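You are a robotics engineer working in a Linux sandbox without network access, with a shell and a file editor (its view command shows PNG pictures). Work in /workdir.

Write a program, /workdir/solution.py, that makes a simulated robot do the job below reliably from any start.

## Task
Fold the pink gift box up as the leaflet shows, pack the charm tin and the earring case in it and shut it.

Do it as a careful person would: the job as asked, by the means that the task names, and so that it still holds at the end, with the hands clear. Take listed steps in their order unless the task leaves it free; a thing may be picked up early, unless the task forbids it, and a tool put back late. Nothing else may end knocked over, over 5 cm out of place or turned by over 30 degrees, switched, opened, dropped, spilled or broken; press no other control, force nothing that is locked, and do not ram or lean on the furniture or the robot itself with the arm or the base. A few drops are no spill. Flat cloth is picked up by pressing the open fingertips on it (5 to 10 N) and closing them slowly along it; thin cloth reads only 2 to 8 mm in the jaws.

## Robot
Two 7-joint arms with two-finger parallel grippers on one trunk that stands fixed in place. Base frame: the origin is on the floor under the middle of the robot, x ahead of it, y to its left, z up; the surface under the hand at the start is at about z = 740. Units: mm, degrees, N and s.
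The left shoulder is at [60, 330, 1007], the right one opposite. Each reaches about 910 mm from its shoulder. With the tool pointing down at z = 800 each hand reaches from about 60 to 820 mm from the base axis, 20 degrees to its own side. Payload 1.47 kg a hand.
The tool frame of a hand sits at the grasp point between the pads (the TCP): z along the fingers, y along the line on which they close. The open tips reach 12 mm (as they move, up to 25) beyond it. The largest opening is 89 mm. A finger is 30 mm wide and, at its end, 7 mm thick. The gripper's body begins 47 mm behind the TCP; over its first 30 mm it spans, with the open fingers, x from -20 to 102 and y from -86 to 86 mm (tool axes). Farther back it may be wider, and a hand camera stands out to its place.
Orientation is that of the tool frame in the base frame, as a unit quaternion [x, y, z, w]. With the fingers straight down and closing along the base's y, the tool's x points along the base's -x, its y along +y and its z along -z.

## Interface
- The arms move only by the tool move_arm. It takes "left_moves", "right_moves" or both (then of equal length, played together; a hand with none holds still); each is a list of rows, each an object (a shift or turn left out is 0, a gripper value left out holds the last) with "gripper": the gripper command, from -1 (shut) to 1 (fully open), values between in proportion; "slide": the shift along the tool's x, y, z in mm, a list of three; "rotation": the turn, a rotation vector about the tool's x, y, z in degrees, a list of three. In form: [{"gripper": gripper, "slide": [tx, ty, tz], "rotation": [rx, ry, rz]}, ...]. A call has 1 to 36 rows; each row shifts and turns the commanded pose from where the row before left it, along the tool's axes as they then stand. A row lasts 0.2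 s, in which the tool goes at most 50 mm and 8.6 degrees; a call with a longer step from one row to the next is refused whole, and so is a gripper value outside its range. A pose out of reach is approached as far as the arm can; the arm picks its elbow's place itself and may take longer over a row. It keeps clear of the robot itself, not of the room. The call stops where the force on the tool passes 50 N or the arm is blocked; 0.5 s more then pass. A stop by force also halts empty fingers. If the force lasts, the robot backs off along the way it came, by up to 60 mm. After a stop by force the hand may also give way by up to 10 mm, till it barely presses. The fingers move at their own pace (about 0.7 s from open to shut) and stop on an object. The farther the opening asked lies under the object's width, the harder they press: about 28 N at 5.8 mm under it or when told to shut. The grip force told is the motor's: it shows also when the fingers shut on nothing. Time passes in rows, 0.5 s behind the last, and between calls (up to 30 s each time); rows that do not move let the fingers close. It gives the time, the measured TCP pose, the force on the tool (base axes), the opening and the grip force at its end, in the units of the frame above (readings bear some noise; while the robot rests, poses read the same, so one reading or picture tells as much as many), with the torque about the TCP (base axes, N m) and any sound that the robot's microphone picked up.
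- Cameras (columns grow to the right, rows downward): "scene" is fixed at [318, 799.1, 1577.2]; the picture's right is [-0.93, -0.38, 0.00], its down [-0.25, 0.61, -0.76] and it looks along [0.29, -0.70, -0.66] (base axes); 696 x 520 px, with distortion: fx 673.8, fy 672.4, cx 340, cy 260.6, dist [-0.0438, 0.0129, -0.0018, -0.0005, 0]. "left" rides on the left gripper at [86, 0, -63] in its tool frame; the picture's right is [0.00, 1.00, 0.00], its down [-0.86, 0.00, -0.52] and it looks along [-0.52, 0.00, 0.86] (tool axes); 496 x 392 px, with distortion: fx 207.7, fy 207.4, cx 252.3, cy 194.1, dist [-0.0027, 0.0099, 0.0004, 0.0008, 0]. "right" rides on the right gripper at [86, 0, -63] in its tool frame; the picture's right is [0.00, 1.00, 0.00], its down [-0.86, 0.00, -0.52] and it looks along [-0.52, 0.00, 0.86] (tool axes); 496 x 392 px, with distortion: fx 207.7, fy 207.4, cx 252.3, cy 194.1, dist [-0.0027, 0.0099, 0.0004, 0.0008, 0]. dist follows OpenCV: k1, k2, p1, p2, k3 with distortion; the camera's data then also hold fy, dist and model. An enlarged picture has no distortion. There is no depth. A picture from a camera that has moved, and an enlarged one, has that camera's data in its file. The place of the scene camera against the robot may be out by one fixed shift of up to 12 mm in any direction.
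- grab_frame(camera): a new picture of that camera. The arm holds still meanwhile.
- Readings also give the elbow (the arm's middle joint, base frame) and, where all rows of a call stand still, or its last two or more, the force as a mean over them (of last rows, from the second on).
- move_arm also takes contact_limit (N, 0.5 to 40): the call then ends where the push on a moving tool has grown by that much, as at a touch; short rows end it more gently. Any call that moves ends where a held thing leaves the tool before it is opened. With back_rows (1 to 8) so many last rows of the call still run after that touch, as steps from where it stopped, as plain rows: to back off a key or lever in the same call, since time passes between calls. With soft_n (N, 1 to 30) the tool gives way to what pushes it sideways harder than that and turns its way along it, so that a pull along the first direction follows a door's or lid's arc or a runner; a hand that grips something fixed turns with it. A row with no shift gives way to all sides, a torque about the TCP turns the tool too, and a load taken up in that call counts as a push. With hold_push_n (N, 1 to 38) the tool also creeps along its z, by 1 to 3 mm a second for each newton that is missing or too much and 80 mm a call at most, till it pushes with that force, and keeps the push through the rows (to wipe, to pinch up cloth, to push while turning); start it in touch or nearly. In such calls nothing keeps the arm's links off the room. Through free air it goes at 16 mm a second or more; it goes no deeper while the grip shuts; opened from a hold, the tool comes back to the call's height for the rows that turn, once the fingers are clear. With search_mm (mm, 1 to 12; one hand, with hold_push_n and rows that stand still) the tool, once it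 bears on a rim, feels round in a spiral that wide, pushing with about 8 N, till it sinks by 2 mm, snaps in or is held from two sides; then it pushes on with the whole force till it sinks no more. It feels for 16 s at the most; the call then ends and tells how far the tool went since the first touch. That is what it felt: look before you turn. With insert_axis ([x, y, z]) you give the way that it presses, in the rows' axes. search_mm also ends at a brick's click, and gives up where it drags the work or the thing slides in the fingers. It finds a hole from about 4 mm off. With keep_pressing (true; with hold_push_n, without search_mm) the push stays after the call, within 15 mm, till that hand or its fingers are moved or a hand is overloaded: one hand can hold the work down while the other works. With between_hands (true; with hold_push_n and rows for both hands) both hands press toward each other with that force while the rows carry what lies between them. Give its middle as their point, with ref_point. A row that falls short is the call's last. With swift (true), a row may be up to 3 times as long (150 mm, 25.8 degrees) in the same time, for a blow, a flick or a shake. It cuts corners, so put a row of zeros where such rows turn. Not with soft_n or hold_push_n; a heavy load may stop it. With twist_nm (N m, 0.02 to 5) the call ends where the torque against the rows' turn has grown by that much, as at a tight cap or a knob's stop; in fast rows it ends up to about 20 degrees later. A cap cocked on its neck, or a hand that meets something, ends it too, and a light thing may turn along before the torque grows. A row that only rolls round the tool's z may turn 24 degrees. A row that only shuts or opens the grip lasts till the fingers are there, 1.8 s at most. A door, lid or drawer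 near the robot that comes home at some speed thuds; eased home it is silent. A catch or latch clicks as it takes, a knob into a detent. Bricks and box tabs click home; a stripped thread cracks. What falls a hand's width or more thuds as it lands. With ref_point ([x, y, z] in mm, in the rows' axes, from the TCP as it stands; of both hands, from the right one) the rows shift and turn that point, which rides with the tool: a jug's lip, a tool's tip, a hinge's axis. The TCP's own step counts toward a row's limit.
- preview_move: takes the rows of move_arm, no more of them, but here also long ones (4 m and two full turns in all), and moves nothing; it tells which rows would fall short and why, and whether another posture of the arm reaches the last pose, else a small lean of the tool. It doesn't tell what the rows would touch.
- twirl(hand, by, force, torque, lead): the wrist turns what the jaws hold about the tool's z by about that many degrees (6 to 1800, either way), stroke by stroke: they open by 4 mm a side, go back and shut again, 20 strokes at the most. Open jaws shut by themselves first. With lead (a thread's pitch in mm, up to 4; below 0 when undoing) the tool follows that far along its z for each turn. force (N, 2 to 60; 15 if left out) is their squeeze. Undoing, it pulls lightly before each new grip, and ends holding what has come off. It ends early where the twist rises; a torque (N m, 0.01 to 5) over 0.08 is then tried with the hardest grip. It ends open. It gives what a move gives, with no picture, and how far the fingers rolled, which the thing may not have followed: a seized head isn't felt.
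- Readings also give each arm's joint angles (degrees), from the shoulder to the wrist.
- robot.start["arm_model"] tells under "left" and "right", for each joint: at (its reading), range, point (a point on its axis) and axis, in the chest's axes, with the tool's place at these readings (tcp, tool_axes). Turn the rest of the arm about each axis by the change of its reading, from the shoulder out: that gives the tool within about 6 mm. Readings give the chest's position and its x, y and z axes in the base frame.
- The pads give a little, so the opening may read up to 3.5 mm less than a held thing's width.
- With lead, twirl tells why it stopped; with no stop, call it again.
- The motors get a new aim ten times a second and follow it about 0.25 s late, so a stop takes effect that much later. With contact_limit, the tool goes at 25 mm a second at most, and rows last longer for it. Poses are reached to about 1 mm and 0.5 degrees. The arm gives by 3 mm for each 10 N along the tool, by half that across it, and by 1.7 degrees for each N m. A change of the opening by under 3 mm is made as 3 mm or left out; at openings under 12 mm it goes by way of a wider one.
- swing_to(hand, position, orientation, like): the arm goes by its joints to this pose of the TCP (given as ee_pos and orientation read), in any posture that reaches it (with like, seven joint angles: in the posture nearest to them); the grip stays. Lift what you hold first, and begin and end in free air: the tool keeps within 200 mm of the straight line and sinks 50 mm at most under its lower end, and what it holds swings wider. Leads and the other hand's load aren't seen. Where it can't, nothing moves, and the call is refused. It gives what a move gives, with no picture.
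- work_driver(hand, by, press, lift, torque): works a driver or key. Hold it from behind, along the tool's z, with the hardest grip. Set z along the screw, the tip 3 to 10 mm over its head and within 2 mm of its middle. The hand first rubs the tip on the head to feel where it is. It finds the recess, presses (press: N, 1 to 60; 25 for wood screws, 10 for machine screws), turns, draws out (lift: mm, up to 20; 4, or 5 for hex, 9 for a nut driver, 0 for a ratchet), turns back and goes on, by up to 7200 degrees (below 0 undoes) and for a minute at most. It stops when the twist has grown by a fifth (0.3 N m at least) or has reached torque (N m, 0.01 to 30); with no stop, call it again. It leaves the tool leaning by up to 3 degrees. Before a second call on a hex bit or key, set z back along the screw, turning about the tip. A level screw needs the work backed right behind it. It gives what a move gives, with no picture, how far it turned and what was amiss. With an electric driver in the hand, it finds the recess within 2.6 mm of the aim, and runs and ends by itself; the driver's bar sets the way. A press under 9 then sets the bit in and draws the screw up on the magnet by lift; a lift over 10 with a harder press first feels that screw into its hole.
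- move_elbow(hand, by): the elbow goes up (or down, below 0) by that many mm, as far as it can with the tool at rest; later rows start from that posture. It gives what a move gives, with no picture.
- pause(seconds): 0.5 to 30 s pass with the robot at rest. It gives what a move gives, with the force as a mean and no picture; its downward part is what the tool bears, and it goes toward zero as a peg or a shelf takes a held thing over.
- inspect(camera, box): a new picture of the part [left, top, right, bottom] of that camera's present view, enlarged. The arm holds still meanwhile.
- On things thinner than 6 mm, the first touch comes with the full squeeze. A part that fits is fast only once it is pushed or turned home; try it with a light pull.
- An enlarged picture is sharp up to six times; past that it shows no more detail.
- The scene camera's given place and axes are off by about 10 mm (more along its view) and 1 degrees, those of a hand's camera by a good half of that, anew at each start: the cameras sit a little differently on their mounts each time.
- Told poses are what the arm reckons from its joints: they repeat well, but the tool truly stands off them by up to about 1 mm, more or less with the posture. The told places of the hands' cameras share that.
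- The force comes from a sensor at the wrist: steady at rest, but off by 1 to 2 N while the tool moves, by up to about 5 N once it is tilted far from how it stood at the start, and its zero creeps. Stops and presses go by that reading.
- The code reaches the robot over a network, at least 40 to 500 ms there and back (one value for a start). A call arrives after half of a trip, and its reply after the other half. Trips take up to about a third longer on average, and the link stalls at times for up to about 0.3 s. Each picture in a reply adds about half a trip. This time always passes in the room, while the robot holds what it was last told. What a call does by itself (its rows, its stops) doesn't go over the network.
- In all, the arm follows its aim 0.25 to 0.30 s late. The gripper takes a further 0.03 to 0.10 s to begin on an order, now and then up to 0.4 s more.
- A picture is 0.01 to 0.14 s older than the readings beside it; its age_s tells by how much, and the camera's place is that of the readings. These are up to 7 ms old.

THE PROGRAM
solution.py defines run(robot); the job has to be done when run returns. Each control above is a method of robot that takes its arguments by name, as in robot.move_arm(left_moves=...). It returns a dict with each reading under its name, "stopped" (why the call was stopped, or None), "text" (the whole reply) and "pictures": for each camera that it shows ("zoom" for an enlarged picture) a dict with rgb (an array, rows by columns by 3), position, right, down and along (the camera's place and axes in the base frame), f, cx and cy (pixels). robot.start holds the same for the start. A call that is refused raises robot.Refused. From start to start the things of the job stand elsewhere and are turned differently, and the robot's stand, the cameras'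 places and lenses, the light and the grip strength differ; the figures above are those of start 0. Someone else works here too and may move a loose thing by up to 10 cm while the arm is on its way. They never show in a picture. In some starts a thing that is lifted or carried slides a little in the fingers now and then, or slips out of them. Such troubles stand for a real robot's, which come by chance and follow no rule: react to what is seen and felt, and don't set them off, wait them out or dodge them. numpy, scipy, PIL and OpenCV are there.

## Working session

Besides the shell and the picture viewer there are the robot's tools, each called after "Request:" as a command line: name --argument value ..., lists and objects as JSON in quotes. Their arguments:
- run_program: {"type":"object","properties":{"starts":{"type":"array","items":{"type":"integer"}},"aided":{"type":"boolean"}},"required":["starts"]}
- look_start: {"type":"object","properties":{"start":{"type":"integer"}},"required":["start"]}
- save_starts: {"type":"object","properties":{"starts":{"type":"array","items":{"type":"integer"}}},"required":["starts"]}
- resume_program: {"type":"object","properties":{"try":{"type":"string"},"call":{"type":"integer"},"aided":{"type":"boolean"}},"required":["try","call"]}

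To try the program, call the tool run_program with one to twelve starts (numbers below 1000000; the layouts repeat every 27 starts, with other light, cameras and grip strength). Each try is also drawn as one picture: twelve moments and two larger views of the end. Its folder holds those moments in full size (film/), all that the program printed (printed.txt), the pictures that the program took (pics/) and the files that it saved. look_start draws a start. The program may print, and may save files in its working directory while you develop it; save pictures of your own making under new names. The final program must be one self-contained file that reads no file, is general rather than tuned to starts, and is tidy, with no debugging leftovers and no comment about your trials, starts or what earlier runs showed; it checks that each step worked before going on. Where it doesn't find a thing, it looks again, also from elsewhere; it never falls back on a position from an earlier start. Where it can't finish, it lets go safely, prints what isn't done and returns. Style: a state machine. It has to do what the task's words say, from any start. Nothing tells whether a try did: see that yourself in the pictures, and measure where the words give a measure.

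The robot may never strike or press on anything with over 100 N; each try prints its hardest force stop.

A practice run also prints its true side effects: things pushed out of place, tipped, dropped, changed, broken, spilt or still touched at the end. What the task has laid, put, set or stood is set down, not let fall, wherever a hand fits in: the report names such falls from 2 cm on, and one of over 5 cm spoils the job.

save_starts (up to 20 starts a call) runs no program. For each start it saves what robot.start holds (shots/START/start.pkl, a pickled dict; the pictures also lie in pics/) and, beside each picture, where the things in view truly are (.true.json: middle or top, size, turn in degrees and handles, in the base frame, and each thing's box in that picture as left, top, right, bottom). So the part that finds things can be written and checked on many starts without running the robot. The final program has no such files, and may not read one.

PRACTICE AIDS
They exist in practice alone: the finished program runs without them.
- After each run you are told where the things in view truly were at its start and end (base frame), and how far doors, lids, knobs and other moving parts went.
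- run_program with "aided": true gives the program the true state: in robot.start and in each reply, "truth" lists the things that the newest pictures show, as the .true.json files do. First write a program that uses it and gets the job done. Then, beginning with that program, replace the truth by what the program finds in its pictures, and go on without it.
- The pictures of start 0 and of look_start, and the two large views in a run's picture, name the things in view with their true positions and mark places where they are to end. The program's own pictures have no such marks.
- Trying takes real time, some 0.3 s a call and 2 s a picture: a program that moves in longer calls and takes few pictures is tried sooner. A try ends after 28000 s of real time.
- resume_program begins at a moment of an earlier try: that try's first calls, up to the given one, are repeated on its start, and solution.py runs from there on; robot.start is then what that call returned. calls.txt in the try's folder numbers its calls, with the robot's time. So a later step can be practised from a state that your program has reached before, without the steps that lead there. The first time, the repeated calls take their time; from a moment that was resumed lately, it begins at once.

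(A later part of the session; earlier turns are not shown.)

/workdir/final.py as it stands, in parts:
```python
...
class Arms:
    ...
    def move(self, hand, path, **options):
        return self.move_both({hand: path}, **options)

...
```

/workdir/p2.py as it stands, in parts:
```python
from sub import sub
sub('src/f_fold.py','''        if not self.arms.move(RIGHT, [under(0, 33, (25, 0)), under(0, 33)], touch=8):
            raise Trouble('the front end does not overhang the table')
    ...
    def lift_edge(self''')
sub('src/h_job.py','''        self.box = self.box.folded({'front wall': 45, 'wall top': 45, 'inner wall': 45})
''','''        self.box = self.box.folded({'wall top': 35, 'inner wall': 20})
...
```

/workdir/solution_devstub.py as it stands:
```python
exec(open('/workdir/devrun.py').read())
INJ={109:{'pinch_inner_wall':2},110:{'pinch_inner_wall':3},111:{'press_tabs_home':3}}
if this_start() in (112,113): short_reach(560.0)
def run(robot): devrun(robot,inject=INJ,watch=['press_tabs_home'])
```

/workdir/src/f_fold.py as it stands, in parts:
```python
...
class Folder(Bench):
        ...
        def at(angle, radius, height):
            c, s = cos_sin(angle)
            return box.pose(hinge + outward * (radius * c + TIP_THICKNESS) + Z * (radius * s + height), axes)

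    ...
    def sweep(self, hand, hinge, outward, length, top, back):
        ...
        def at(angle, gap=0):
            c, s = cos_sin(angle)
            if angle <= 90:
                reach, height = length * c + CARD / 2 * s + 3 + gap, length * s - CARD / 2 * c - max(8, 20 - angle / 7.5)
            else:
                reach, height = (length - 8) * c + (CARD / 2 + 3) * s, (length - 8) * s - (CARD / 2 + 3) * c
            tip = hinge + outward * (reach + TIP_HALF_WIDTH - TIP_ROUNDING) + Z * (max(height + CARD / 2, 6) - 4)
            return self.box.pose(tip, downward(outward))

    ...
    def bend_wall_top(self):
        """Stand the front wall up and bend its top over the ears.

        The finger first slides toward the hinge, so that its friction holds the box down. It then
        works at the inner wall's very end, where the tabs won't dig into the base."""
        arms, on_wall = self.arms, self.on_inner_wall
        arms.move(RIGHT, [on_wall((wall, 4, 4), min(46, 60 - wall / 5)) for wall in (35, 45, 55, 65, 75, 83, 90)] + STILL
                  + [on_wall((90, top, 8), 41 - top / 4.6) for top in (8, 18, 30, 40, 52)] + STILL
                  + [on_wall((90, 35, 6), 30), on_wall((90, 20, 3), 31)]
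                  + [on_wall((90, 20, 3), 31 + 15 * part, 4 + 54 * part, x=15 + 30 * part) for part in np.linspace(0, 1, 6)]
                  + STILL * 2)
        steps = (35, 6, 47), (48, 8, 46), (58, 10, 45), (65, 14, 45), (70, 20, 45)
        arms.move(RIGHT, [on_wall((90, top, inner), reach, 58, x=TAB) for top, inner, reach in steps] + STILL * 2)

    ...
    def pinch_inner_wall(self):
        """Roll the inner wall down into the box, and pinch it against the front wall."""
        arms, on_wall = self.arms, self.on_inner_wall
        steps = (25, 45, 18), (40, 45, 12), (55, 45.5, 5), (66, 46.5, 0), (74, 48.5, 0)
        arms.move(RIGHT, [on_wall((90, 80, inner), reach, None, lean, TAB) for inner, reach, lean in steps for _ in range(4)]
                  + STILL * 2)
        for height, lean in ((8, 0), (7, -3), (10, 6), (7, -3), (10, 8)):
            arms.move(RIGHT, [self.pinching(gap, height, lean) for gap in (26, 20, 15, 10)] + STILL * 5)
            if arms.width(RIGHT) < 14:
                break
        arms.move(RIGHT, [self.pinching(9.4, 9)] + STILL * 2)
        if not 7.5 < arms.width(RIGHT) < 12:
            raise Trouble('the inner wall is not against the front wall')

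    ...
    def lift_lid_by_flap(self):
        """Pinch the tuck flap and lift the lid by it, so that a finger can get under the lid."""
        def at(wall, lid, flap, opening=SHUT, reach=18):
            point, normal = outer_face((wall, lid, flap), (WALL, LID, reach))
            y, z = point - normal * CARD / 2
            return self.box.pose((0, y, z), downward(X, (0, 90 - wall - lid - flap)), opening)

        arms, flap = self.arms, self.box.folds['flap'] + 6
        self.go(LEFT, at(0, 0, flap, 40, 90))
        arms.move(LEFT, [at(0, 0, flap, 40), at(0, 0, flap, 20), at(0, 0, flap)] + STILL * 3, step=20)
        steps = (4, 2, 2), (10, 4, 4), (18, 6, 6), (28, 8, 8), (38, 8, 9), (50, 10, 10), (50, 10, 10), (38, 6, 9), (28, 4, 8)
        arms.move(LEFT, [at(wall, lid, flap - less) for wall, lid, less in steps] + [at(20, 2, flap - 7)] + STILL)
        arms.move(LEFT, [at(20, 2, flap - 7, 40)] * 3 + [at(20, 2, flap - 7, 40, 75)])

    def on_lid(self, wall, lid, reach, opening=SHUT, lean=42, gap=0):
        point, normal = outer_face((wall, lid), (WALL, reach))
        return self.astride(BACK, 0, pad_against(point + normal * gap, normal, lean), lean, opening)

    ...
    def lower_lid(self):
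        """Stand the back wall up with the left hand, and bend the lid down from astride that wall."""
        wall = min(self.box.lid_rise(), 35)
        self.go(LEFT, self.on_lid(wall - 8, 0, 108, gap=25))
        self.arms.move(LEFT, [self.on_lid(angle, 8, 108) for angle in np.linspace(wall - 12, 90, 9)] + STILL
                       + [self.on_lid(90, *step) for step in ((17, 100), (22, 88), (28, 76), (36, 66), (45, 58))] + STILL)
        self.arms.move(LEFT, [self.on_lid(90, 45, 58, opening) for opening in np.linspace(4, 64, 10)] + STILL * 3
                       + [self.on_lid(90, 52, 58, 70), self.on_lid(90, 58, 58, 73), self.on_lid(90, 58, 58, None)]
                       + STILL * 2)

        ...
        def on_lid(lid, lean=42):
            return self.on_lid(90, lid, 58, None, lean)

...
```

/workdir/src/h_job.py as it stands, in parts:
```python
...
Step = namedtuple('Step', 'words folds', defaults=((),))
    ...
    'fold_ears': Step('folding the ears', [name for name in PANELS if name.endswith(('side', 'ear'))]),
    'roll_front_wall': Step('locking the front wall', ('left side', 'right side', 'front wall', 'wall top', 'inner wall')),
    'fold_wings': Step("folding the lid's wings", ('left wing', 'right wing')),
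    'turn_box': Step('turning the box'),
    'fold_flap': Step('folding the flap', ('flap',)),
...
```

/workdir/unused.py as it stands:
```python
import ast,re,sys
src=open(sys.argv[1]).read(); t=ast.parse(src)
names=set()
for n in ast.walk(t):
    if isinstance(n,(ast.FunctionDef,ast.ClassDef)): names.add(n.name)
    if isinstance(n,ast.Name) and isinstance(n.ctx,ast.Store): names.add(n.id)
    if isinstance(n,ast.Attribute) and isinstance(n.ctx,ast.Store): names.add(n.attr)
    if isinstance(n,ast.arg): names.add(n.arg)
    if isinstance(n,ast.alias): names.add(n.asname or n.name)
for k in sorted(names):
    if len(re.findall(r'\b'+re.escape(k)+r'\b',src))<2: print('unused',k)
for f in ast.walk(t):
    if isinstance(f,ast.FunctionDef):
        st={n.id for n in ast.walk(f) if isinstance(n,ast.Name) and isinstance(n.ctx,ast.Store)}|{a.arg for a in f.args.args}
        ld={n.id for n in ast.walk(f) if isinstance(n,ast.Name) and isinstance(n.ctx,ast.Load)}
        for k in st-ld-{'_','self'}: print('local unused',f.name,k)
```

```bash
cd /workdir; cp -r src src_ctx7; cat > /tmp/ed.py <<'E'
def sub(f,a,b):
    s=open(f).read(); assert s.count(a)==1,(f,a,s.count(a)); open(f,'w').write(s.replace(a,b))
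F='src/f_fold.py'
sub(F,"""                reach, height = length * c + CARD / 2 * s + 3 + gap, length * s - CARD / 2 * c - max(8, 20 - angle / 7.5)
""","""                overlap = max(8, 20 - angle / 7.5)
                reach, height = length * c + CARD / 2 * s + 3 + gap, length * s - CARD / 2 * c - overlap
""")
sub(F,"""        arms.move(RIGHT, [on_wall((wall, 4, 4), min(46, 60 - wall / 5)) for wall in (35, 45, 55, 65, 75, 83, 90)] + STILL
                  + [on_wall((90, top, 8), 41 - top / 4.6) for top in (8, 18, 30, 40, 52)] + STILL
                  + [on_wall((90, 35, 6), 30), on_wall((90, 20, 3), 31)]
                  + [on_wall((90, 20, 3), 31 + 15 * part, 4 + 54 * part, x=15 + 30 * part) for part in np.linspace(0, 1, 6)]
                  + STILL * 2)
""","""        stand = [on_wall((wall, 4, 4), min(46, 60 - wall / 5)) for wall in (35, 45, 55, 65, 75, 83, 90)]
        bend = [on_wall((90, top, 8), 41 - top / 4.6) for top in (8, 18, 30, 40, 52)]
        ease = [on_wall((90, 35, 6), 30), on_wall((90, 20, 3), 31)]
        straddle = [on_wall((90, 20, 3), 31 + 15 * part, 4 + 54 * part, x=15 + 30 * part)
                    for part in np.linspace(0, 1, 6)]
        arms.move(RIGHT, stand + STILL + bend + STILL + ease + straddle + STILL * 2)
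""")
sub(F,"""        arms.move(RIGHT, [on_wall((90, 80, inner), reach, None, lean, TAB) for inner, reach, lean in steps for _ in range(4)]
                  + STILL * 2)
""","""        roll = [on_wall((90, 80, inner), reach, None, lean, TAB) for inner, reach, lean in steps for _ in range(4)]
        arms.move(RIGHT, roll + STILL * 2)
""")
sub(F,"""        steps = (4, 2, 2), (10, 4, 4), (18, 6, 6), (28, 8, 8), (38, 8, 9), (50, 10, 10), (50, 10, 10), (38, 6, 9), (28, 4, 8)
        arms.move(LEFT, [at(wall, lid, flap - less) for wall, lid, less in steps] + [at(20, 2, flap - 7)] + STILL)
""","""        up = (4, 2, 2), (10, 4, 4), (18, 6, 6), (28, 8, 8), (38, 8, 9), (50, 10, 10)
        back = (50, 10, 10), (38, 6, 9), (28, 4, 8), (20, 2, 7)
        arms.move(LEFT, [at(wall, lid, flap - less) for wall, lid, less in up + back] + STILL)
""")
sub(F,"""        self.arms.move(LEFT, [self.on_lid(angle, 8, 108) for angle in np.linspace(wall - 12, 90, 9)] + STILL
                       + [self.on_lid(90, *step) for step in ((17, 100), (22, 88), (28, 76), (36, 66), (45, 58))] + STILL)
""","""        stand = [self.on_lid(angle, 8, 108) for angle in np.linspace(wall - 12, 90, 9)]
        bend = [self.on_lid(90, *step) for step in ((17, 100), (22, 88), (28, 76), (36, 66), (45, 58))]
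        self.arms.move(LEFT, stand + STILL + bend + STILL)
""")
sub('src/h_job.py',"""    'roll_front_wall': Step('locking the front wall', ('left side', 'right side', 'front wall', 'wall top', 'inner wall')),
""","""    'roll_front_wall': Step('locking the front wall',
                            ('left side', 'right side', 'front wall', 'wall top', 'inner wall')),
""")
E
python /tmp/ed.py && cat src/[a-h]_*.py > solution.py && python -c "import solution" && python unused.py solution.py; awk 'length>120' solution.py | wc -l; wc solution.py
```

```text
0
 1569  9022 74589 solution.py
```

Request:
run_program --starts '[223,225,226,227,228,229,230,232,233,234,235,236]' --aided false

```text
start 223: the program ran to its end; ended at 744 s after 322 calls; force stops 0; side effects: none; picture: runs/065_start223/film.png
truly, at the start (base frame, mm): pink gift box middle [647.0, -49.0, 741.0], turned 37.0 degrees; charm tin middle [617.0, 275.0, 748.0], turned -156.0 degrees; pink gift box inside top [646.0, -48.0, 743.0], turned 37.0 degrees; earring case middle [487.0, -289.0, 748.0], turned 48.0 degrees; pink gift box left side middle [561.0, -114.0, 741.0], turned to -0.0 degrees (shut 90.0, open 0.0); pink gift box left front ear middle [617.0, -188.0, 741.0], turned to -0.0 degrees (shut 90.0, open 0.0); pink gift box left back ear middle [506.0, -40.0, 741.0], turned to 0.0 degrees (shut 90.0, open 0.0); capsule sign middle [690.0, 710.0, 788.0], turned -90.0 degrees; pink gift box front wall middle [703.0, -123.0, 741.0], turned to -0.0 degrees (shut 90.0, open 0.0); pink gift box wall top middle [720.0, -146.0, 741.0], turned to -0.0 degrees (shut 90.0, open 0.0); pink gift box left lid wing middle [461.0, 39.0, 741.0], turned to 0.0 degrees (shut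 90.0, open 0.0); pink gift box inner wall middle [737.0, -169.0, 741.0], turned to -0.0 degrees (shut 90.0, open 0.0); sign rest middle [690.0, 710.0, 751.0], turned -90.0 degrees; pink gift box back wall middle [592.0, 24.0, 741.0], turned to -0.0 degrees (shut 90.0, open 0.0); pink gift box lid middle [539.0, 94.0, 741.0], turned to -0.0 degrees (shut 90.0, open 0.0); pink gift box right side middle [733.0, 15.0, 741.0], turned to -0.0 degrees (shut 90.0, open 0.0)
truly, at the end (base frame, mm): pink gift box inside top [502.0, -25.0, 743.0], turned 0.0 degrees; pink gift box wall top middle [502.0, -90.0, 793.0], turned to 89.0 degrees (shut 90.0, open 0.0); pink gift box front wall middle [502.0, -93.0, 767.0], turned to 89.4 degrees (shut 90.0, open 0.0); pink gift box inner wall middle [502.0, -86.0, 767.0], turned to 90.2 degrees (shut 90.0, open 0.0); pink gift box lid flap middle [502.0, -81.0, 772.0], turned to 87.5 degrees (shut 90.0, open 0.0); pink gift box back wall middle [502.0, 41.0, 767.0], turned to 87.5 degrees (shut 90.0, open 0.0); pink gift box lid middle [502.0, -19.0, 793.0], turned to 92.2 degrees (shut 90.0, open 0.0); pink gift box left lid wing middle [425.0, -22.0, 774.0], turned to 89.7 degrees (shut 90.0, open 0.0); pink gift box left side middle [420.0, -26.0, 767.0], turned to 89.2 degrees (shut 90.0, open 0.0)
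truly, parts that move: pink gift box left side turns from 90 (shut) to 0 (open) degrees: -0 at the start, -0.1 to 135.5 on the way, 89.2 at the end; pink gift box left front ear turns from 90 (shut) to 0 (open) degrees: -0 at the start, -2.1 to 152.9 on the way, 89.6 at the end; pink gift box left back ear turns from 90 (shut) to 0 (open) degrees: 0 at the start, -2.1 to 172 on the way, 89.4 at the end; pink gift box front wall turns from 90 (shut) to 0 (open) degrees: -0 at the start, -0 to 90.5 on the way, 89.4 at the end; pink gift box wall top turns from 90 (shut) to 0 (open) degrees: -0 at the start, -0 to 91.3 on the way, 89 at the end; pink gift box left lid wing turns from 90 (shut) to 0 (open) degrees: 0 at the start, 0 to 172 on the way, 89.7 at the end; pink gift box inner wall turns from 90 (shut) to 0 (open) degrees: -0 at the start, -0 to 111.3 on the way, 90.2 at the end; pink gift box back wall turns from 90 (shut) to 0 (open) degrees: -0 at the start, -0.6 to 90.5 on the way, 87.5 at the end

start 225: the program ran to its end; ended at 708 s after 309 calls; force stops 0; side effects: none; picture: runs/065_start225/film.png
truly, at the start (base frame, mm): pink gift box middle [551.0, 3.0, 741.0], turned 29.0 degrees; charm tin middle [619.0, 283.0, 748.0], turned -97.0 degrees; pink gift box inside top [550.0, 4.0, 743.0], turned 29.0 degrees; earring case middle [666.0, -266.0, 748.0], turned 0.0 degrees; pink gift box inner wall middle [624.0, -128.0, 741.0], turned to -0.0 degrees (shut 90.0, open 0.0); pink gift box wall top middle [610.0, -103.0, 741.0], turned to -0.0 degrees (shut 90.0, open 0.0); pink gift box left front ear middle [503.0, -130.0, 741.0], turned to -0.0 degrees (shut 90.0, open 0.0); pink gift box front wall middle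 [596.0, -78.0, 741.0], turned to -0.0 degrees (shut 90.0, open 0.0); pink gift box left side middle [458.0, -49.0, 741.0], turned to -0.0 degrees (shut 90.0, open 0.0); pink gift box right front ear middle [690.0, -26.0, 741.0], turned to -0.0 degrees (shut 90.0, open 0.0); pink gift box lid middle [464.0, 159.0, 741.0], turned to -0.0 degrees (shut 90.0, open 0.0); pink gift box lid flap middle [424.0, 231.0, 741.0], turned to 0.0 degrees (shut 90.0, open 0.0); pink gift box left lid wing middle [379.0, 115.0, 741.0], turned to 0.0 degrees (shut 90.0, open 0.0); pink gift box right lid wing middle [547.0, 209.0, 741.0], turned to 0.0 degrees (shut 90.0, open 0.0); pink gift box back wall middle [506.0, 83.0, 741.0], turned to -0.0 degrees (shut 90.0, open 0.0); pink gift box right side middle [645.0, 55.0, 741.0], turned to -0.0 degrees (shut 90.0, open 0.0)
truly, at the end (base frame, mm): pink gift box inside top [506.0, -23.0, 743.0], turned 0.0 degrees; pink gift box wall top middle [506.0, -88.0, 793.0], turned to 88.9 degrees (shut 90.0, open 0.0); pink gift box front wall middle [506.0, -92.0, 767.0], turned to 89.4 degrees (shut 90.0, open 0.0); pink gift box inner wall middle [506.0, -85.0, 767.0], turned to 90.3 degrees (shut 90.0, open 0.0); pink gift box lid flap middle [506.0, -80.0, 772.0], turned to 87.4 degrees (shut 90.0, open 0.0); capsule sign middle [640.0, 660.0, 788.0], turned -90.0 degrees; pink gift box back wall middle [506.0, 43.0, 767.0], turned to 87.5 degrees (shut 90.0, open 0.0); pink gift box lid middle [506.0, -18.0, 793.0], turned to 92.2 degrees (shut 90.0, open 0.0); pink gift box left lid wing middle [429.0, -21.0, 774.0], turned to 89.8 degrees (shut 90.0, open 0.0); pink gift box left side middle [424.0, -25.0, 767.0], turned to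 89.2 degrees (shut 90.0, open 0.0)
truly, parts that move: pink gift box inner wall turns from 90 (shut) to 0 (open) degrees: -0 at the start, -0 to 111.1 on the way, 90.3 at the end; pink gift box wall top turns from 90 (shut) to 0 (open) degrees: -0 at the start, -0 to 92.9 on the way, 88.9 at the end; pink gift box left front ear turns from 90 (shut) to 0 (open) degrees: -0 at the start, -1.4 to 152.8 on the way, 89.6 at the end; pink gift box front wall turns from 90 (shut) to 0 (open) degrees: -0 at the start, -0 to 90.5 on the way, 89.4 at the end; pink gift box left side turns from 90 (shut) to 0 (open) degrees: -0 at the start, -0 to 135 on the way, 89.2 at the end; pink gift box right front ear turns from 90 (shut) to 0 (open) degrees: -0 at the start, -1.7 to 152.4 on the way, 89.6 at the end; pink gift box lid turns from 90 (shut) to 0 (open) degrees: -0 at the start, -0.1 to 92.2 on the way, 92.2 at the end; pink gift box lid flap turns from 90 (shut) to 0 (open) degrees: 0 at the start, 0 to 121.2 on the way, 87.4 at the end
Trouble in making room: the charm tin is not in the fingers

start 226: the program ran to its end; ended at 723 s after 303 calls; force stops 0; side effects: none; picture: runs/065_start226/film.png
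truly, at the start (base frame, mm): pink gift box middle [503.0, 11.0, 741.0], turned -97.0 degrees; charm tin middle [488.0, 207.0, 748.0], turned 98.0 degrees; pink gift box inside top [505.0, 11.0, 743.0], turned -97.0 degrees; earring case middle [537.0, -240.0, 748.0], turned 128.0 degrees; pink gift box right side middle [489.0, -95.0, 741.0], turned to -0.0 degrees (shut 90.0, open 0.0); pink gift box right front ear middle [398.0, -83.0, 741.0], turned to -0.0 degrees (shut 90.0, open 0.0); pink gift box left front ear middle [425.0, 129.0, 741.0], turned to -0.0 degrees (shut 90.0, open 0.0); pink gift box left side middle [517.0, 117.0, 741.0], turned to -0.0 degrees (shut 90.0, open 0.0); pink gift box right back ear middle [580.0, -107.0, 741.0], turned to 0.0 degrees (shut 90.0, open 0.0); pink gift box front wall middle [411.0, 23.0, 741.0], turned to -0.0 degrees (shut 90.0, open 0.0); pink gift box wall top middle [383.0, 27.0, 741.0], turned to -0.0 degrees (shut 90.0, open 0.0); pink gift box inner wall middle [355.0, 30.0, 741.0], turned to -0.0 degrees (shut 90.0, open 0.0); pink gift box left back ear middle [608.0, 105.0, 741.0], turned to 0.0 degrees (shut 90.0, open 0.0); pink gift box back wall middle [595.0, -1.0, 741.0], turned to -0.0 degrees (shut 90.0, open 0.0); pink gift box right lid wing middle [671.0, -108.0, 741.0], turned to 0.0 degrees (shut 90.0, open 0.0); pink gift box lid middle [681.0, -12.0, 741.0], turned to -0.0 degrees (shut 90.0, open 0.0)
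truly, at the end (base frame, mm): pink gift box inside top [504.0, -24.0, 743.0], turned 0.0 degrees; pink gift box wall top middle [504.0, -89.0, 793.0], turned to 89.2 degrees (shut 90.0, open 0.0); pink gift box front wall middle [504.0, -92.0, 767.0], turned to 89.4 degrees (shut 90.0, open 0.0); pink gift box lid flap middle [504.0, -81.0, 773.0], turned to 88.8 degrees (shut 90.0, open 0.0); pink gift box inner wall middle [504.0, -85.0, 767.0], turned to 90.0 degrees (shut 90.0, open 0.0); pink gift box back wall middle [504.0, 42.0, 767.0], turned to 88.2 degrees (shut 90.0, open 0.0); pink gift box lid middle [504.0, -19.0, 793.0], turned to 90.9 degrees (shut 90.0, open 0.0); pink gift box left lid wing middle [427.0, -22.0, 775.0], turned to 90.4 degrees (shut 90.0, open 0.0); pink gift box left side middle [422.0, -25.0, 767.0], turned to 89.2 degrees (shut 90.0, open 0.0)
truly, parts that move: pink gift box right side turns from 90 (shut) to 0 (open) degrees: -0 at the start, -0 to 135.1 on the way, 89.2 at the end; pink gift box right front ear turns from 90 (shut) to 0 (open) degrees: -0 at the start, -1.5 to 151.6 on the way, 89.6 at the end; pink gift box left front ear turns from 90 (shut) to 0 (open) degrees: -0 at the start, -1 to 152 on the way, 89.6 at the end; pink gift box left side turns from 90 (shut) to 0 (open) degrees: -0 at the start, -0 to 134.7 on the way, 89.2 at the end; pink gift box right back ear turns from 90 (shut) to 0 (open) degrees: 0 at the start, -1.5 to 172 on the way, 89.5 at the end; pink gift box front wall turns from 90 (shut) to 0 (open) degrees: -0 at the start, -0 to 90.5 on the way, 89.4 at the end; pink gift box wall top turns from 90 (shut) to 0 (open) degrees: -0 at the start, -0 to 91.5 on the way, 89.2 at the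 end; pink gift box inner wall turns from 90 (shut) to 0 (open) degrees: -0 at the start, -0 to 110.9 on the way, 90 at the end
Trouble in shutting the lid: the lid has not stayed shut

start 227: the program ran to its end; ended at 657 s after 295 calls; force stops 0; side effects: none; picture: runs/065_start227/film.png
truly, at the start (base frame, mm): pink gift box middle [554.0, 40.0, 741.0], turned -73.0 degrees; charm tin middle [560.0, 310.0, 748.0], turned 20.0 degrees; pink gift box inside top [556.0, 41.0, 743.0], turned -73.0 degrees; earring case middle [579.0, -214.0, 748.0], turned -45.0 degrees; pink gift box right front ear middle [497.0, -89.0, 741.0], turned to -0.0 degrees (shut 90.0, open 0.0); pink gift box inner wall middle [411.0, -4.0, 741.0], turned to -0.0 degrees (shut 90.0, open 0.0); pink gift box wall top middle [439.0, 5.0, 741.0], turned to -0.0 degrees (shut 90.0, open 0.0); pink gift box front wall middle [466.0, 13.0, 741.0], turned to -0.0 degrees (shut 90.0, open 0.0); pink gift box left front ear middle [434.0, 115.0, 741.0], turned to -0.0 degrees (shut 90.0, open 0.0); pink gift box right side middle [586.0, -62.0, 741.0], turned to -0.0 degrees (shut 90.0, open 0.0); pink gift box left side middle [523.0, 143.0, 741.0], turned to -0.0 degrees (shut 90.0, open 0.0); pink gift box left back ear middle [611.0, 169.0, 741.0], turned to 0.0 degrees (shut 90.0, open 0.0); pink gift box right back ear middle [674.0, -35.0, 741.0], turned to 0.0 degrees (shut 90.0, open 0.0); pink gift box back wall middle [643.0, 67.0, 741.0], turned to -0.0 degrees (shut 90.0, open 0.0); pink gift box left lid wing middle [700.0, 186.0, 741.0], turned to 0.0 degrees (shut 90.0, open 0.0); pink gift box right lid wing middle [757.0, 2.0, 741.0],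 turned to 0.0 degrees (shut 90.0, open 0.0)
truly, at the end (base frame, mm): pink gift box inside top [504.0, -24.0, 743.0], turned 0.0 degrees; pink gift box wall top middle [504.0, -89.0, 793.0], turned to 88.6 degrees (shut 90.0, open 0.0); pink gift box front wall middle [504.0, -92.0, 767.0], turned to 89.4 degrees (shut 90.0, open 0.0); pink gift box inner wall middle [504.0, -85.0, 768.0], turned to 90.6 degrees (shut 90.0, open 0.0); pink gift box lid flap middle [504.0, -81.0, 772.0], turned to 87.4 degrees (shut 90.0, open 0.0); pink gift box back wall middle [504.0, 42.0, 767.0], turned to 87.5 degrees (shut 90.0, open 0.0); pink gift box lid middle [504.0, -18.0, 793.0], turned to 92.2 degrees (shut 90.0, open 0.0); pink gift box left lid wing middle [427.0, -22.0, 774.0], turned to 89.8 degrees (shut 90.0, open 0.0); pink gift box left side middle [423.0, -26.0, 767.0], turned to 89.2 degrees (shut 90.0, open 0.0)
truly, parts that move: pink gift box right front ear turns from 90 (shut) to 0 (open) degrees: -0 at the start, -4.1 to 150.6 on the way, 89.6 at the end; pink gift box inner wall turns from 90 (shut) to 0 (open) degrees: -0 at the start, -0 to 111 on the way, 90.6 at the end; pink gift box wall top turns from 90 (shut) to 0 (open) degrees: -0 at the start, -0 to 90.5 on the way, 88.6 at the end; pink gift box front wall turns from 90 (shut) to 0 (open) degrees: -0 at the start, -0 to 90.5 on the way, 89.4 at the end; pink gift box left front ear turns from 90 (shut) to 0 (open) degrees: -0 at the start, -0.6 to 154.2 on the way, 89.6 at the end; pink gift box right side turns from 90 (shut) to 0 (open) degrees: -0 at the start, -0 to 136.7 on the way, 89.2 at the end; pink gift box left side turns from 90 (shut) to 0 (open) degrees: -0 at the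 start, -0 to 134.5 on the way, 89.2 at the end; pink gift box left back ear turns from 90 (shut) to 0 (open) degrees: 0 at the start, -0.6 to 172 on the way, 89.4 at the end

start 228: the program ran to its end; ended at 669 s after 295 calls; force stops 0; side effects: none; picture: runs/065_start228/film.png
truly, at the start (base frame, mm): pink gift box middle [576.0, -115.0, 741.0], turned -87.0 degrees; charm tin middle [709.0, 208.0, 748.0], turned -56.0 degrees; pink gift box inside top [578.0, -115.0, 743.0], turned -87.0 degrees; earring case middle [617.0, -404.0, 748.0], turned -59.0 degrees; pink gift box right front ear middle [489.0, -226.0, 741.0], turned to -0.0 degrees (shut 90.0, open 0.0); pink gift box left front ear middle [479.0, -12.0, 741.0], turned to -0.0 degrees (shut 90.0, open 0.0); pink gift box inner wall middle [427.0, -122.0, 741.0], turned to -0.0 degrees (shut 90.0, open 0.0); pink gift box wall top middle [455.0, -120.0, 741.0], turned to -0.0 degrees (shut 90.0, open 0.0); pink gift box front wall middle [484.0, -119.0, 741.0], turned to -0.0 degrees (shut 90.0, open 0.0); pink gift box left side middle [571.0, -8.0, 741.0], turned to -0.0 degrees (shut 90.0, open 0.0); pink gift box right side middle [581.0, -222.0, 741.0], turned to -0.0 degrees (shut 90.0, open 0.0); pink gift box left back ear middle [663.0, -4.0, 741.0], turned to 0.0 degrees (shut 90.0, open 0.0); pink gift box right back ear middle [673.0, -218.0, 741.0], turned to 0.0 degrees (shut 90.0, open 0.0); pink gift box back wall middle [669.0, -111.0, 741.0], turned to -0.0 degrees (shut 90.0, open 0.0); pink gift box left lid wing middle [754.0, -11.0, 741.0], turned to 0.0 degrees (shut 90.0, open 0.0)
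truly, at the end (base frame, mm): pink gift box inside top [504.0, -23.0, 743.0], turned 0.0 degrees; pink gift box wall top middle [504.0, -88.0, 792.0], turned to 91.6 degrees (shut 90.0, open 0.0); pink gift box front wall middle [504.0, -92.0, 767.0], turned to 89.4 degrees (shut 90.0, open 0.0); pink gift box inner wall middle [504.0, -84.0, 767.0], turned to 87.6 degrees (shut 90.0, open 0.0); pink gift box lid flap middle [504.0, -80.0, 771.0], turned to 87.1 degrees (shut 90.0, open 0.0); capsule sign middle [690.0, 610.0, 788.0], turned -90.0 degrees; pink gift box back wall middle [504.0, 43.0, 767.0], turned to 87.5 degrees (shut 90.0, open 0.0); pink gift box lid middle [504.0, -18.0, 792.0], turned to 92.6 degrees (shut 90.0, open 0.0); pink gift box left lid wing middle [427.0, -21.0, 773.0], turned to 90.0 degrees (shut 90.0, open 0.0); pink gift box left side middle [423.0, -25.0, 767.0], turned to 90.8 degrees (shut 90.0, open 0.0)
truly, parts that move: pink gift box right front ear turns from 90 (shut) to 0 (open) degrees: -0 at the start, -2.2 to 154.8 on the way, 89.6 at the end; pink gift box left front ear turns from 90 (shut) to 0 (open) degrees: -0 at the start, -0.8 to 153.6 on the way, 89.6 at the end; pink gift box inner wall turns from 90 (shut) to 0 (open) degrees: -0 at the start, -0 to 109.6 on the way, 87.6 at the end; pink gift box wall top turns from 90 (shut) to 0 (open) degrees: -0 at the start, -0 to 97.2 on the way, 91.6 at the end; pink gift box front wall turns from 90 (shut) to 0 (open) degrees: -0 at the start, -0 to 90.5 on the way, 89.4 at the end; pink gift box left side turns from 90 (shut) to 0 (open) degrees: -0 at the start, -0.1 to 134.6 on the way, 90.8 at the end; pink gift box right side turns from 90 (shut) to 0 (open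) degrees: -0 at the start, -0 to 135.6 on the way, 90.9 at the end; pink gift box left back ear turns from 90 (shut) to 0 (open) degrees: 0 at the start, -0.8 to 172 on the way, 89.5 at the end

start 229: the program ran to its end; ended at 634 s after 278 calls; force stops 0; side effects: none; picture: runs/065_start229/film.png
truly, at the start (base frame, mm): pink gift box middle [460.0, -52.0, 741.0], turned -76.0 degrees; charm tin middle [513.0, 204.0, 748.0], turned -74.0 degrees; pink gift box inside top [461.0, -51.0, 743.0], turned -76.0 degrees; earring case middle [527.0, -331.0, 748.0], turned 77.0 degrees; pink gift box left side middle [435.0, 52.0, 741.0], turned to -0.0 degrees (shut 90.0, open 0.0); pink gift box right front ear middle [395.0, -178.0, 741.0], turned to -0.0 degrees (shut 90.0, open 0.0); pink gift box left back ear middle [524.0, 74.0, 741.0], turned to 0.0 degrees (shut 90.0, open 0.0); pink gift box right side middle [485.0, -156.0, 741.0], turned to -0.0 degrees (shut 90.0, open 0.0); pink gift box left front ear middle [345.0, 31.0, 741.0], turned to -0.0 degrees (shut 90.0, open 0.0); pink gift box front wall middle [370.0, -73.0, 741.0], turned to -0.0 degrees (shut 90.0, open 0.0); pink gift box wall top middle [342.0, -80.0, 741.0], turned to -0.0 degrees (shut 90.0, open 0.0); pink gift box back wall middle [549.0, -30.0, 741.0], turned to -0.0 degrees (shut 90.0, open 0.0); pink gift box inner wall middle [314.0, -87.0, 741.0], turned to -0.0 degrees (shut 90.0, open 0.0); pink gift box left lid wing middle [614.0, 84.0, 741.0], turned to 0.0 degrees (shut 90.0, open 0.0); pink gift box right back ear middle [574.0, -134.0, 741.0], turned to 0.0 degrees (shut 90.0, open 0.0); pink gift box lid middle [634.0, -10.0,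 741.0], turned to -0.0 degrees (shut 90.0, open 0.0)
truly, at the end (base frame, mm): pink gift box inside top [506.0, -24.0, 743.0], turned 0.0 degrees; pink gift box wall top middle [506.0, -90.0, 793.0], turned to 90.0 degrees (shut 90.0, open 0.0); pink gift box front wall middle [506.0, -93.0, 767.0], turned to 89.4 degrees (shut 90.0, open 0.0); pink gift box lid flap middle [506.0, -81.0, 773.0], turned to 87.9 degrees (shut 90.0, open 0.0); pink gift box inner wall middle [506.0, -86.0, 767.0], turned to 89.2 degrees (shut 90.0, open 0.0); pink gift box left back ear middle [452.0, 37.0, 767.0], turned to 89.4 degrees (shut 90.0, open 0.0); pink gift box back wall middle [506.0, 42.0, 767.0], turned to 87.5 degrees (shut 90.0, open 0.0); pink gift box lid middle [506.0, -19.0, 793.0], turned to 91.7 degrees (shut 90.0, open 0.0); pink gift box left lid wing middle [429.0, -22.0, 774.0], turned to 90.5 degrees (shut 90.0, open 0.0); pink gift box left side middle [424.0, -26.0, 767.0], turned to 89.2 degrees (shut 90.0, open 0.0)
truly, parts that move: pink gift box left side turns from 90 (shut) to 0 (open) degrees: -0 at the start, -0 to 135.5 on the way, 89.2 at the end; pink gift box right front ear turns from 90 (shut) to 0 (open) degrees: -0 at the start, -3.2 to 153.4 on the way, 89.6 at the end; pink gift box left back ear turns from 90 (shut) to 0 (open) degrees: 0 at the start, -2.1 to 172 on the way, 89.4 at the end; pink gift box right side turns from 90 (shut) to 0 (open) degrees: -0 at the start, -0 to 136.2 on the way, 89.2 at the end; pink gift box left front ear turns from 90 (shut) to 0 (open) degrees: -0 at the start, -2.1 to 153.6 on the way, 89.6 at the end; pink gift box front wall turns from 90 (shut) to 0 (open) degrees: -0 at the start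, -0 to 90.5 on the way, 89.4 at the end; pink gift box wall top turns from 90 (shut) to 0 (open) degrees: -0 at the start, -0 to 95.3 on the way, 90 at the end; pink gift box back wall turns from 90 (shut) to 0 (open) degrees: -0 at the start, -0.5 to 90.5 on the way, 87.5 at the end

start 230: the program ran to its end; ended at 747 s after 297 calls; force stops 0; side effects: none; picture: runs/065_start230/film.png
truly, at the start (base frame, mm): pink gift box middle [548.0, 218.0, 741.0], turned -151.0 degrees; charm tin middle [729.0, 436.0, 748.0], turned -84.0 degrees; pink gift box inside top [549.0, 216.0, 743.0], turned -151.0 degrees; earring case middle [643.0, -162.0, 748.0], turned 108.0 degrees; pink gift box inner wall middle [475.0, 349.0, 741.0], turned to -0.0 degrees (shut 90.0, open 0.0); pink gift box wall top middle [489.0, 324.0, 741.0], turned to -0.0 degrees (shut 90.0, open 0.0); pink gift box front wall middle [503.0, 298.0, 741.0], turned to -0.0 degrees (shut 90.0, open 0.0); pink gift box left front ear middle [597.0, 351.0, 741.0], turned to -0.0 degrees (shut 90.0, open 0.0); pink gift box right lid wing middle [554.0, 12.0, 741.0], turned to 0.0 degrees (shut 90.0, open 0.0); pink gift box right back ear middle [500.0, 86.0, 741.0], turned to 0.0 degrees (shut 90.0, open 0.0); pink gift box left side middle [642.0, 270.0, 741.0], turned to -0.0 degrees (shut 90.0, open 0.0); pink gift box right front ear middle [410.0, 246.0, 741.0], turned to -0.0 degrees (shut 90.0, open 0.0); pink gift box right side middle [455.0, 166.0, 741.0], turned to -0.0 degrees (shut 90.0, open 0.0); pink gift box lid middle [636.0, 61.0, 741.0], turned to -0.0 degrees (shut 90.0, open 0.0); pink gift box lid flap middle [676.0, -10.0, 741.0], turned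 to 0.0 degrees (shut 90.0, open 0.0); pink gift box back wall middle [593.0, 137.0, 741.0], turned to -0.0 degrees (shut 90.0, open 0.0)
truly, at the end (base frame, mm): pink gift box inside top [505.0, -26.0, 743.0], turned 0.0 degrees; pink gift box wall top middle [505.0, -92.0, 793.0], turned to 90.0 degrees (shut 90.0, open 0.0); pink gift box front wall middle [505.0, -95.0, 767.0], turned to 89.4 degrees (shut 90.0, open 0.0); pink gift box lid flap middle [505.0, -83.0, 772.0], turned to 87.7 degrees (shut 90.0, open 0.0); pink gift box inner wall middle [505.0, -88.0, 767.0], turned to 89.2 degrees (shut 90.0, open 0.0); pink gift box back wall middle [505.0, 40.0, 767.0], turned to 87.6 degrees (shut 90.0, open 0.0); pink gift box lid middle [505.0, -21.0, 793.0], turned to 92.0 degrees (shut 90.0, open 0.0); pink gift box left lid wing middle [428.0, -24.0, 774.0], turned to 91.5 degrees (shut 90.0, open 0.0); pink gift box left side middle [423.0, -28.0, 767.0], turned to 89.2 degrees (shut 90.0, open 0.0)
truly, parts that move: pink gift box inner wall turns from 90 (shut) to 0 (open) degrees: -0 at the start, -0 to 109.8 on the way, 89.2 at the end; pink gift box wall top turns from 90 (shut) to 0 (open) degrees: -0 at the start, -0 to 94.1 on the way, 90 at the end; pink gift box front wall turns from 90 (shut) to 0 (open) degrees: -0 at the start, -0 to 90.5 on the way, 89.4 at the end; pink gift box left front ear turns from 90 (shut) to 0 (open) degrees: -0 at the start, -1.4 to 151.2 on the way, 89.6 at the end; pink gift box right lid wing turns from 90 (shut) to 0 (open) degrees: 0 at the start, 0 to 172 on the way, 90.6 at the end; pink gift box right back ear turns from 90 (shut) to 0 (open) degrees: 0 at the start, -1.8 to 172 on the way, 89.4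 at the end; pink gift box left side turns from 90 (shut) to 0 (open) degrees: -0 at the start, -0 to 135 on the way, 89.2 at the end; pink gift box right front ear turns from 90 (shut) to 0 (open) degrees: -0 at the start, -1.8 to 154.2 on the way, 89.6 at the end

start 232: the program ran to its end; ended at 521 s after 223 calls; force stops 0; side effects: none; picture: runs/065_start232/film.png
truly, at the start (base frame, mm): pink gift box middle [497.0, 69.0, 741.0], turned 81.0 degrees; charm tin middle [507.0, 309.0, 748.0], turned 31.0 degrees; pink gift box inside top [495.0, 70.0, 743.0], turned 81.0 degrees; earring case middle [503.0, -259.0, 748.0], turned -161.0 degrees; pink gift box right back ear middle [424.0, 190.0, 741.0], turned to 0.0 degrees (shut 90.0, open 0.0); pink gift box right lid wing middle [332.0, 193.0, 741.0], turned to 0.0 degrees (shut 90.0, open 0.0); pink gift box left side middle [480.0, -36.0, 741.0], turned to -0.0 degrees (shut 90.0, open 0.0); pink gift box right side middle [514.0, 175.0, 741.0], turned to -0.0 degrees (shut 90.0, open 0.0); pink gift box left back ear middle [389.0, -21.0, 741.0], turned to 0.0 degrees (shut 90.0, open 0.0); pink gift box back wall middle [406.0, 84.0, 741.0], turned to -0.0 degrees (shut 90.0, open 0.0); pink gift box lid middle [320.0, 98.0, 741.0], turned to -0.0 degrees (shut 90.0, open 0.0); pink gift box left front ear middle [571.0, -51.0, 741.0], turned to -0.0 degrees (shut 90.0, open 0.0); pink gift box lid flap middle [239.0, 111.0, 741.0], turned to -0.0 degrees (shut 90.0, open 0.0); pink gift box left lid wing middle [302.0, 4.0, 741.0], turned to 0.0 degrees (shut 90.0, open 0.0); pink gift box right front ear middle [605.0, 160.0, 741.0], turned to -0.0 degrees (shut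 90.0, open 0.0); pink gift box front wall middle [588.0, 55.0, 741.0], turned to -0.0 degrees (shut 90.0, open 0.0)
truly, at the end (base frame, mm): pink gift box middle [454.0, -4.0, 741.0], turned -84.0 degrees; charm tin middle [552.0, 379.0, 748.0], turned 30.0 degrees; pink gift box inside top [455.0, -3.0, 743.0], turned -84.0 degrees; earring case middle [505.0, -337.0, 748.0], turned -161.0 degrees; pink gift box right side middle [462.0, -93.0, 766.0], turned to 71.8 degrees (shut 90.0, open 0.0); pink gift box left side middle [445.0, 86.0, 766.0], turned to 71.7 degrees (shut 90.0, open 0.0); pink gift box right front ear middle [391.0, -72.0, 775.0], turned to 78.8 degrees (shut 90.0, open 0.0); pink gift box left back ear middle [510.0, 65.0, 775.0], turned to 90.1 degrees (shut 90.0, open 0.0); pink gift box left front ear middle [379.0, 52.0, 775.0], turned to 79.3 degrees (shut 90.0, open 0.0); pink gift box right back ear middle [523.0, -59.0, 775.0], turned to 90.0 degrees (shut 90.0, open 0.0); pink gift box left lid wing middle [625.0, 110.0, 742.0], turned to 0.4 degrees (shut 90.0, open 0.0)
truly, parts that move: pink gift box right back ear turns from 90 (shut) to 0 (open) degrees: 0 at the start, -2.3 to 172 on the way, 90 at the end; pink gift box right lid wing turns from 90 (shut) to 0 (open) degrees: 0 at the start, 0 to 0.3 on the way, 0.2 at the end; pink gift box left side turns from 90 (shut) to 0 (open) degrees: -0 at the start, -0 to 135.6 on the way, 71.7 at the end; pink gift box right side turns from 90 (shut) to 0 (open) degrees: -0 at the start, -0.1 to 135.6 on the way, 71.8 at the end; pink gift box left back ear turns from 90 (shut) to 0 (open) degrees: 0 at the start, -2.3 to 172 on the way, 90.1 at the end; pink gift box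 back wall turns from 90 (shut) to 0 (open) degrees: -0 at the start, -0.1 to 0.2 on the way, 0 at the end; pink gift box lid turns from 90 (shut) to 0 (open) degrees: -0 at the start, -0.1 to 0.1 on the way, -0 at the end; pink gift box left front ear turns from 90 (shut) to 0 (open) degrees: -0 at the start, -2.3 to 153.8 on the way, 79.3 at the end
Trouble in locking the front wall: a pose is out of reach
Trouble in locking the front wall: the front end does not overhang the table
Trouble in locking the front wall: the front end does not overhang the table
Trouble in locking the front wall: the front end does not overhang the table
Not done: locking the front wall; folding the lid's wings; turning the box; folding the flap; raising the back wall; packing the charm tin; packing the earring case; shutting the lid

start 233: the program ran to its end; ended at 796 s after 339 calls; force stops 0; side effects: none; picture: runs/065_start233/film.png
truly, at the start (base frame, mm): pink gift box middle [583.0, -24.0, 741.0], turned 101.0 degrees; charm tin middle [611.0, 209.0, 748.0], turned 85.0 degrees; pink gift box inside top [581.0, -24.0, 743.0], turned 101.0 degrees; earring case middle [658.0, -304.0, 748.0], turned -153.0 degrees; pink gift box left back ear middle [512.0, -146.0, 741.0], turned to 0.0 degrees (shut 90.0, open 0.0); pink gift box left lid wing middle [421.0, -152.0, 741.0], turned to 0.0 degrees (shut 90.0, open 0.0); pink gift box left side middle [602.0, -129.0, 741.0], turned to -0.0 degrees (shut 90.0, open 0.0); pink gift box right back ear middle [473.0, 64.0, 741.0], turned to 0.0 degrees (shut 90.0, open 0.0); pink gift box lid middle [406.0, -57.0, 741.0], turned to -0.0 degrees (shut 90.0, open 0.0); pink gift box back wall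 middle [492.0, -41.0, 741.0], turned to -0.0 degrees (shut 90.0, open 0.0); pink gift box right lid wing middle [386.0, 37.0, 741.0], turned to 0.0 degrees (shut 90.0, open 0.0); pink gift box right side middle [563.0, 82.0, 741.0], turned to -0.0 degrees (shut 90.0, open 0.0); pink gift box lid flap middle [326.0, -72.0, 741.0], turned to -0.0 degrees (shut 90.0, open 0.0); pink gift box left front ear middle [693.0, -112.0, 741.0], turned to -0.0 degrees (shut 90.0, open 0.0); pink gift box right front ear middle [654.0, 99.0, 741.0], turned to -0.0 degrees (shut 90.0, open 0.0); pink gift box front wall middle [673.0, -7.0, 741.0], turned to -0.0 degrees (shut 90.0, open 0.0)
truly, at the end (base frame, mm): pink gift box inside top [503.0, -26.0, 743.0], turned 0.0 degrees; pink gift box wall top middle [502.0, -91.0, 793.0], turned to 89.7 degrees (shut 90.0, open 0.0); pink gift box front wall middle [502.0, -95.0, 767.0], turned to 89.4 degrees (shut 90.0, open 0.0); pink gift box inner wall middle [502.0, -87.0, 767.0], turned to 89.5 degrees (shut 90.0, open 0.0); pink gift box lid flap middle [502.0, -83.0, 771.0], turned to 87.2 degrees (shut 90.0, open 0.0); capsule sign middle [690.0, 610.0, 788.0], turned -90.0 degrees; pink gift box back wall middle [503.0, 40.0, 767.0], turned to 87.5 degrees (shut 90.0, open 0.0); pink gift box lid middle [503.0, -21.0, 792.0], turned to 92.5 degrees (shut 90.0, open 0.0); pink gift box left lid wing middle [426.0, -23.0, 774.0], turned to 90.6 degrees (shut 90.0, open 0.0); pink gift box left side middle [421.0, -28.0, 767.0], turned to 89.3 degrees (shut 90.0, open 0.0)
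truly, parts that move: pink gift box left back ear turns from 90 (shut) to 0 (open) degrees: 0 at the start, -0.5 to 172 on the way, 89.5 at the end; pink gift box left lid wing turns from 90 (shut) to 0 (open) degrees: 0 at the start, 0 to 172 on the way, 90.6 at the end; pink gift box left side turns from 90 (shut) to 0 (open) degrees: -0 at the start, -0 to 134.4 on the way, 89.3 at the end; pink gift box right back ear turns from 90 (shut) to 0 (open) degrees: 0 at the start, 0 to 172 on the way, 89.5 at the end; pink gift box lid turns from 90 (shut) to 0 (open) degrees: -0 at the start, -0.1 to 92.5 on the way, 92.5 at the end; pink gift box back wall turns from 90 (shut) to 0 (open) degrees: -0 at the start, -0.6 to 90.5 on the way, 87.5 at the end; pink gift box right lid wing turns from 90 (shut) to 0 (open) degrees: 0 at the start, 0 to 172 on the way, 89.9 at the end; pink gift box right side turns from 90 (shut) to 0 (open) degrees: -0 at the start, -0.1 to 132.6 on the way, 89.3 at the end

start 234: the program ran to its end; ended at 683 s after 309 calls; force stops 0; side effects: none; picture: runs/065_start234/film.png
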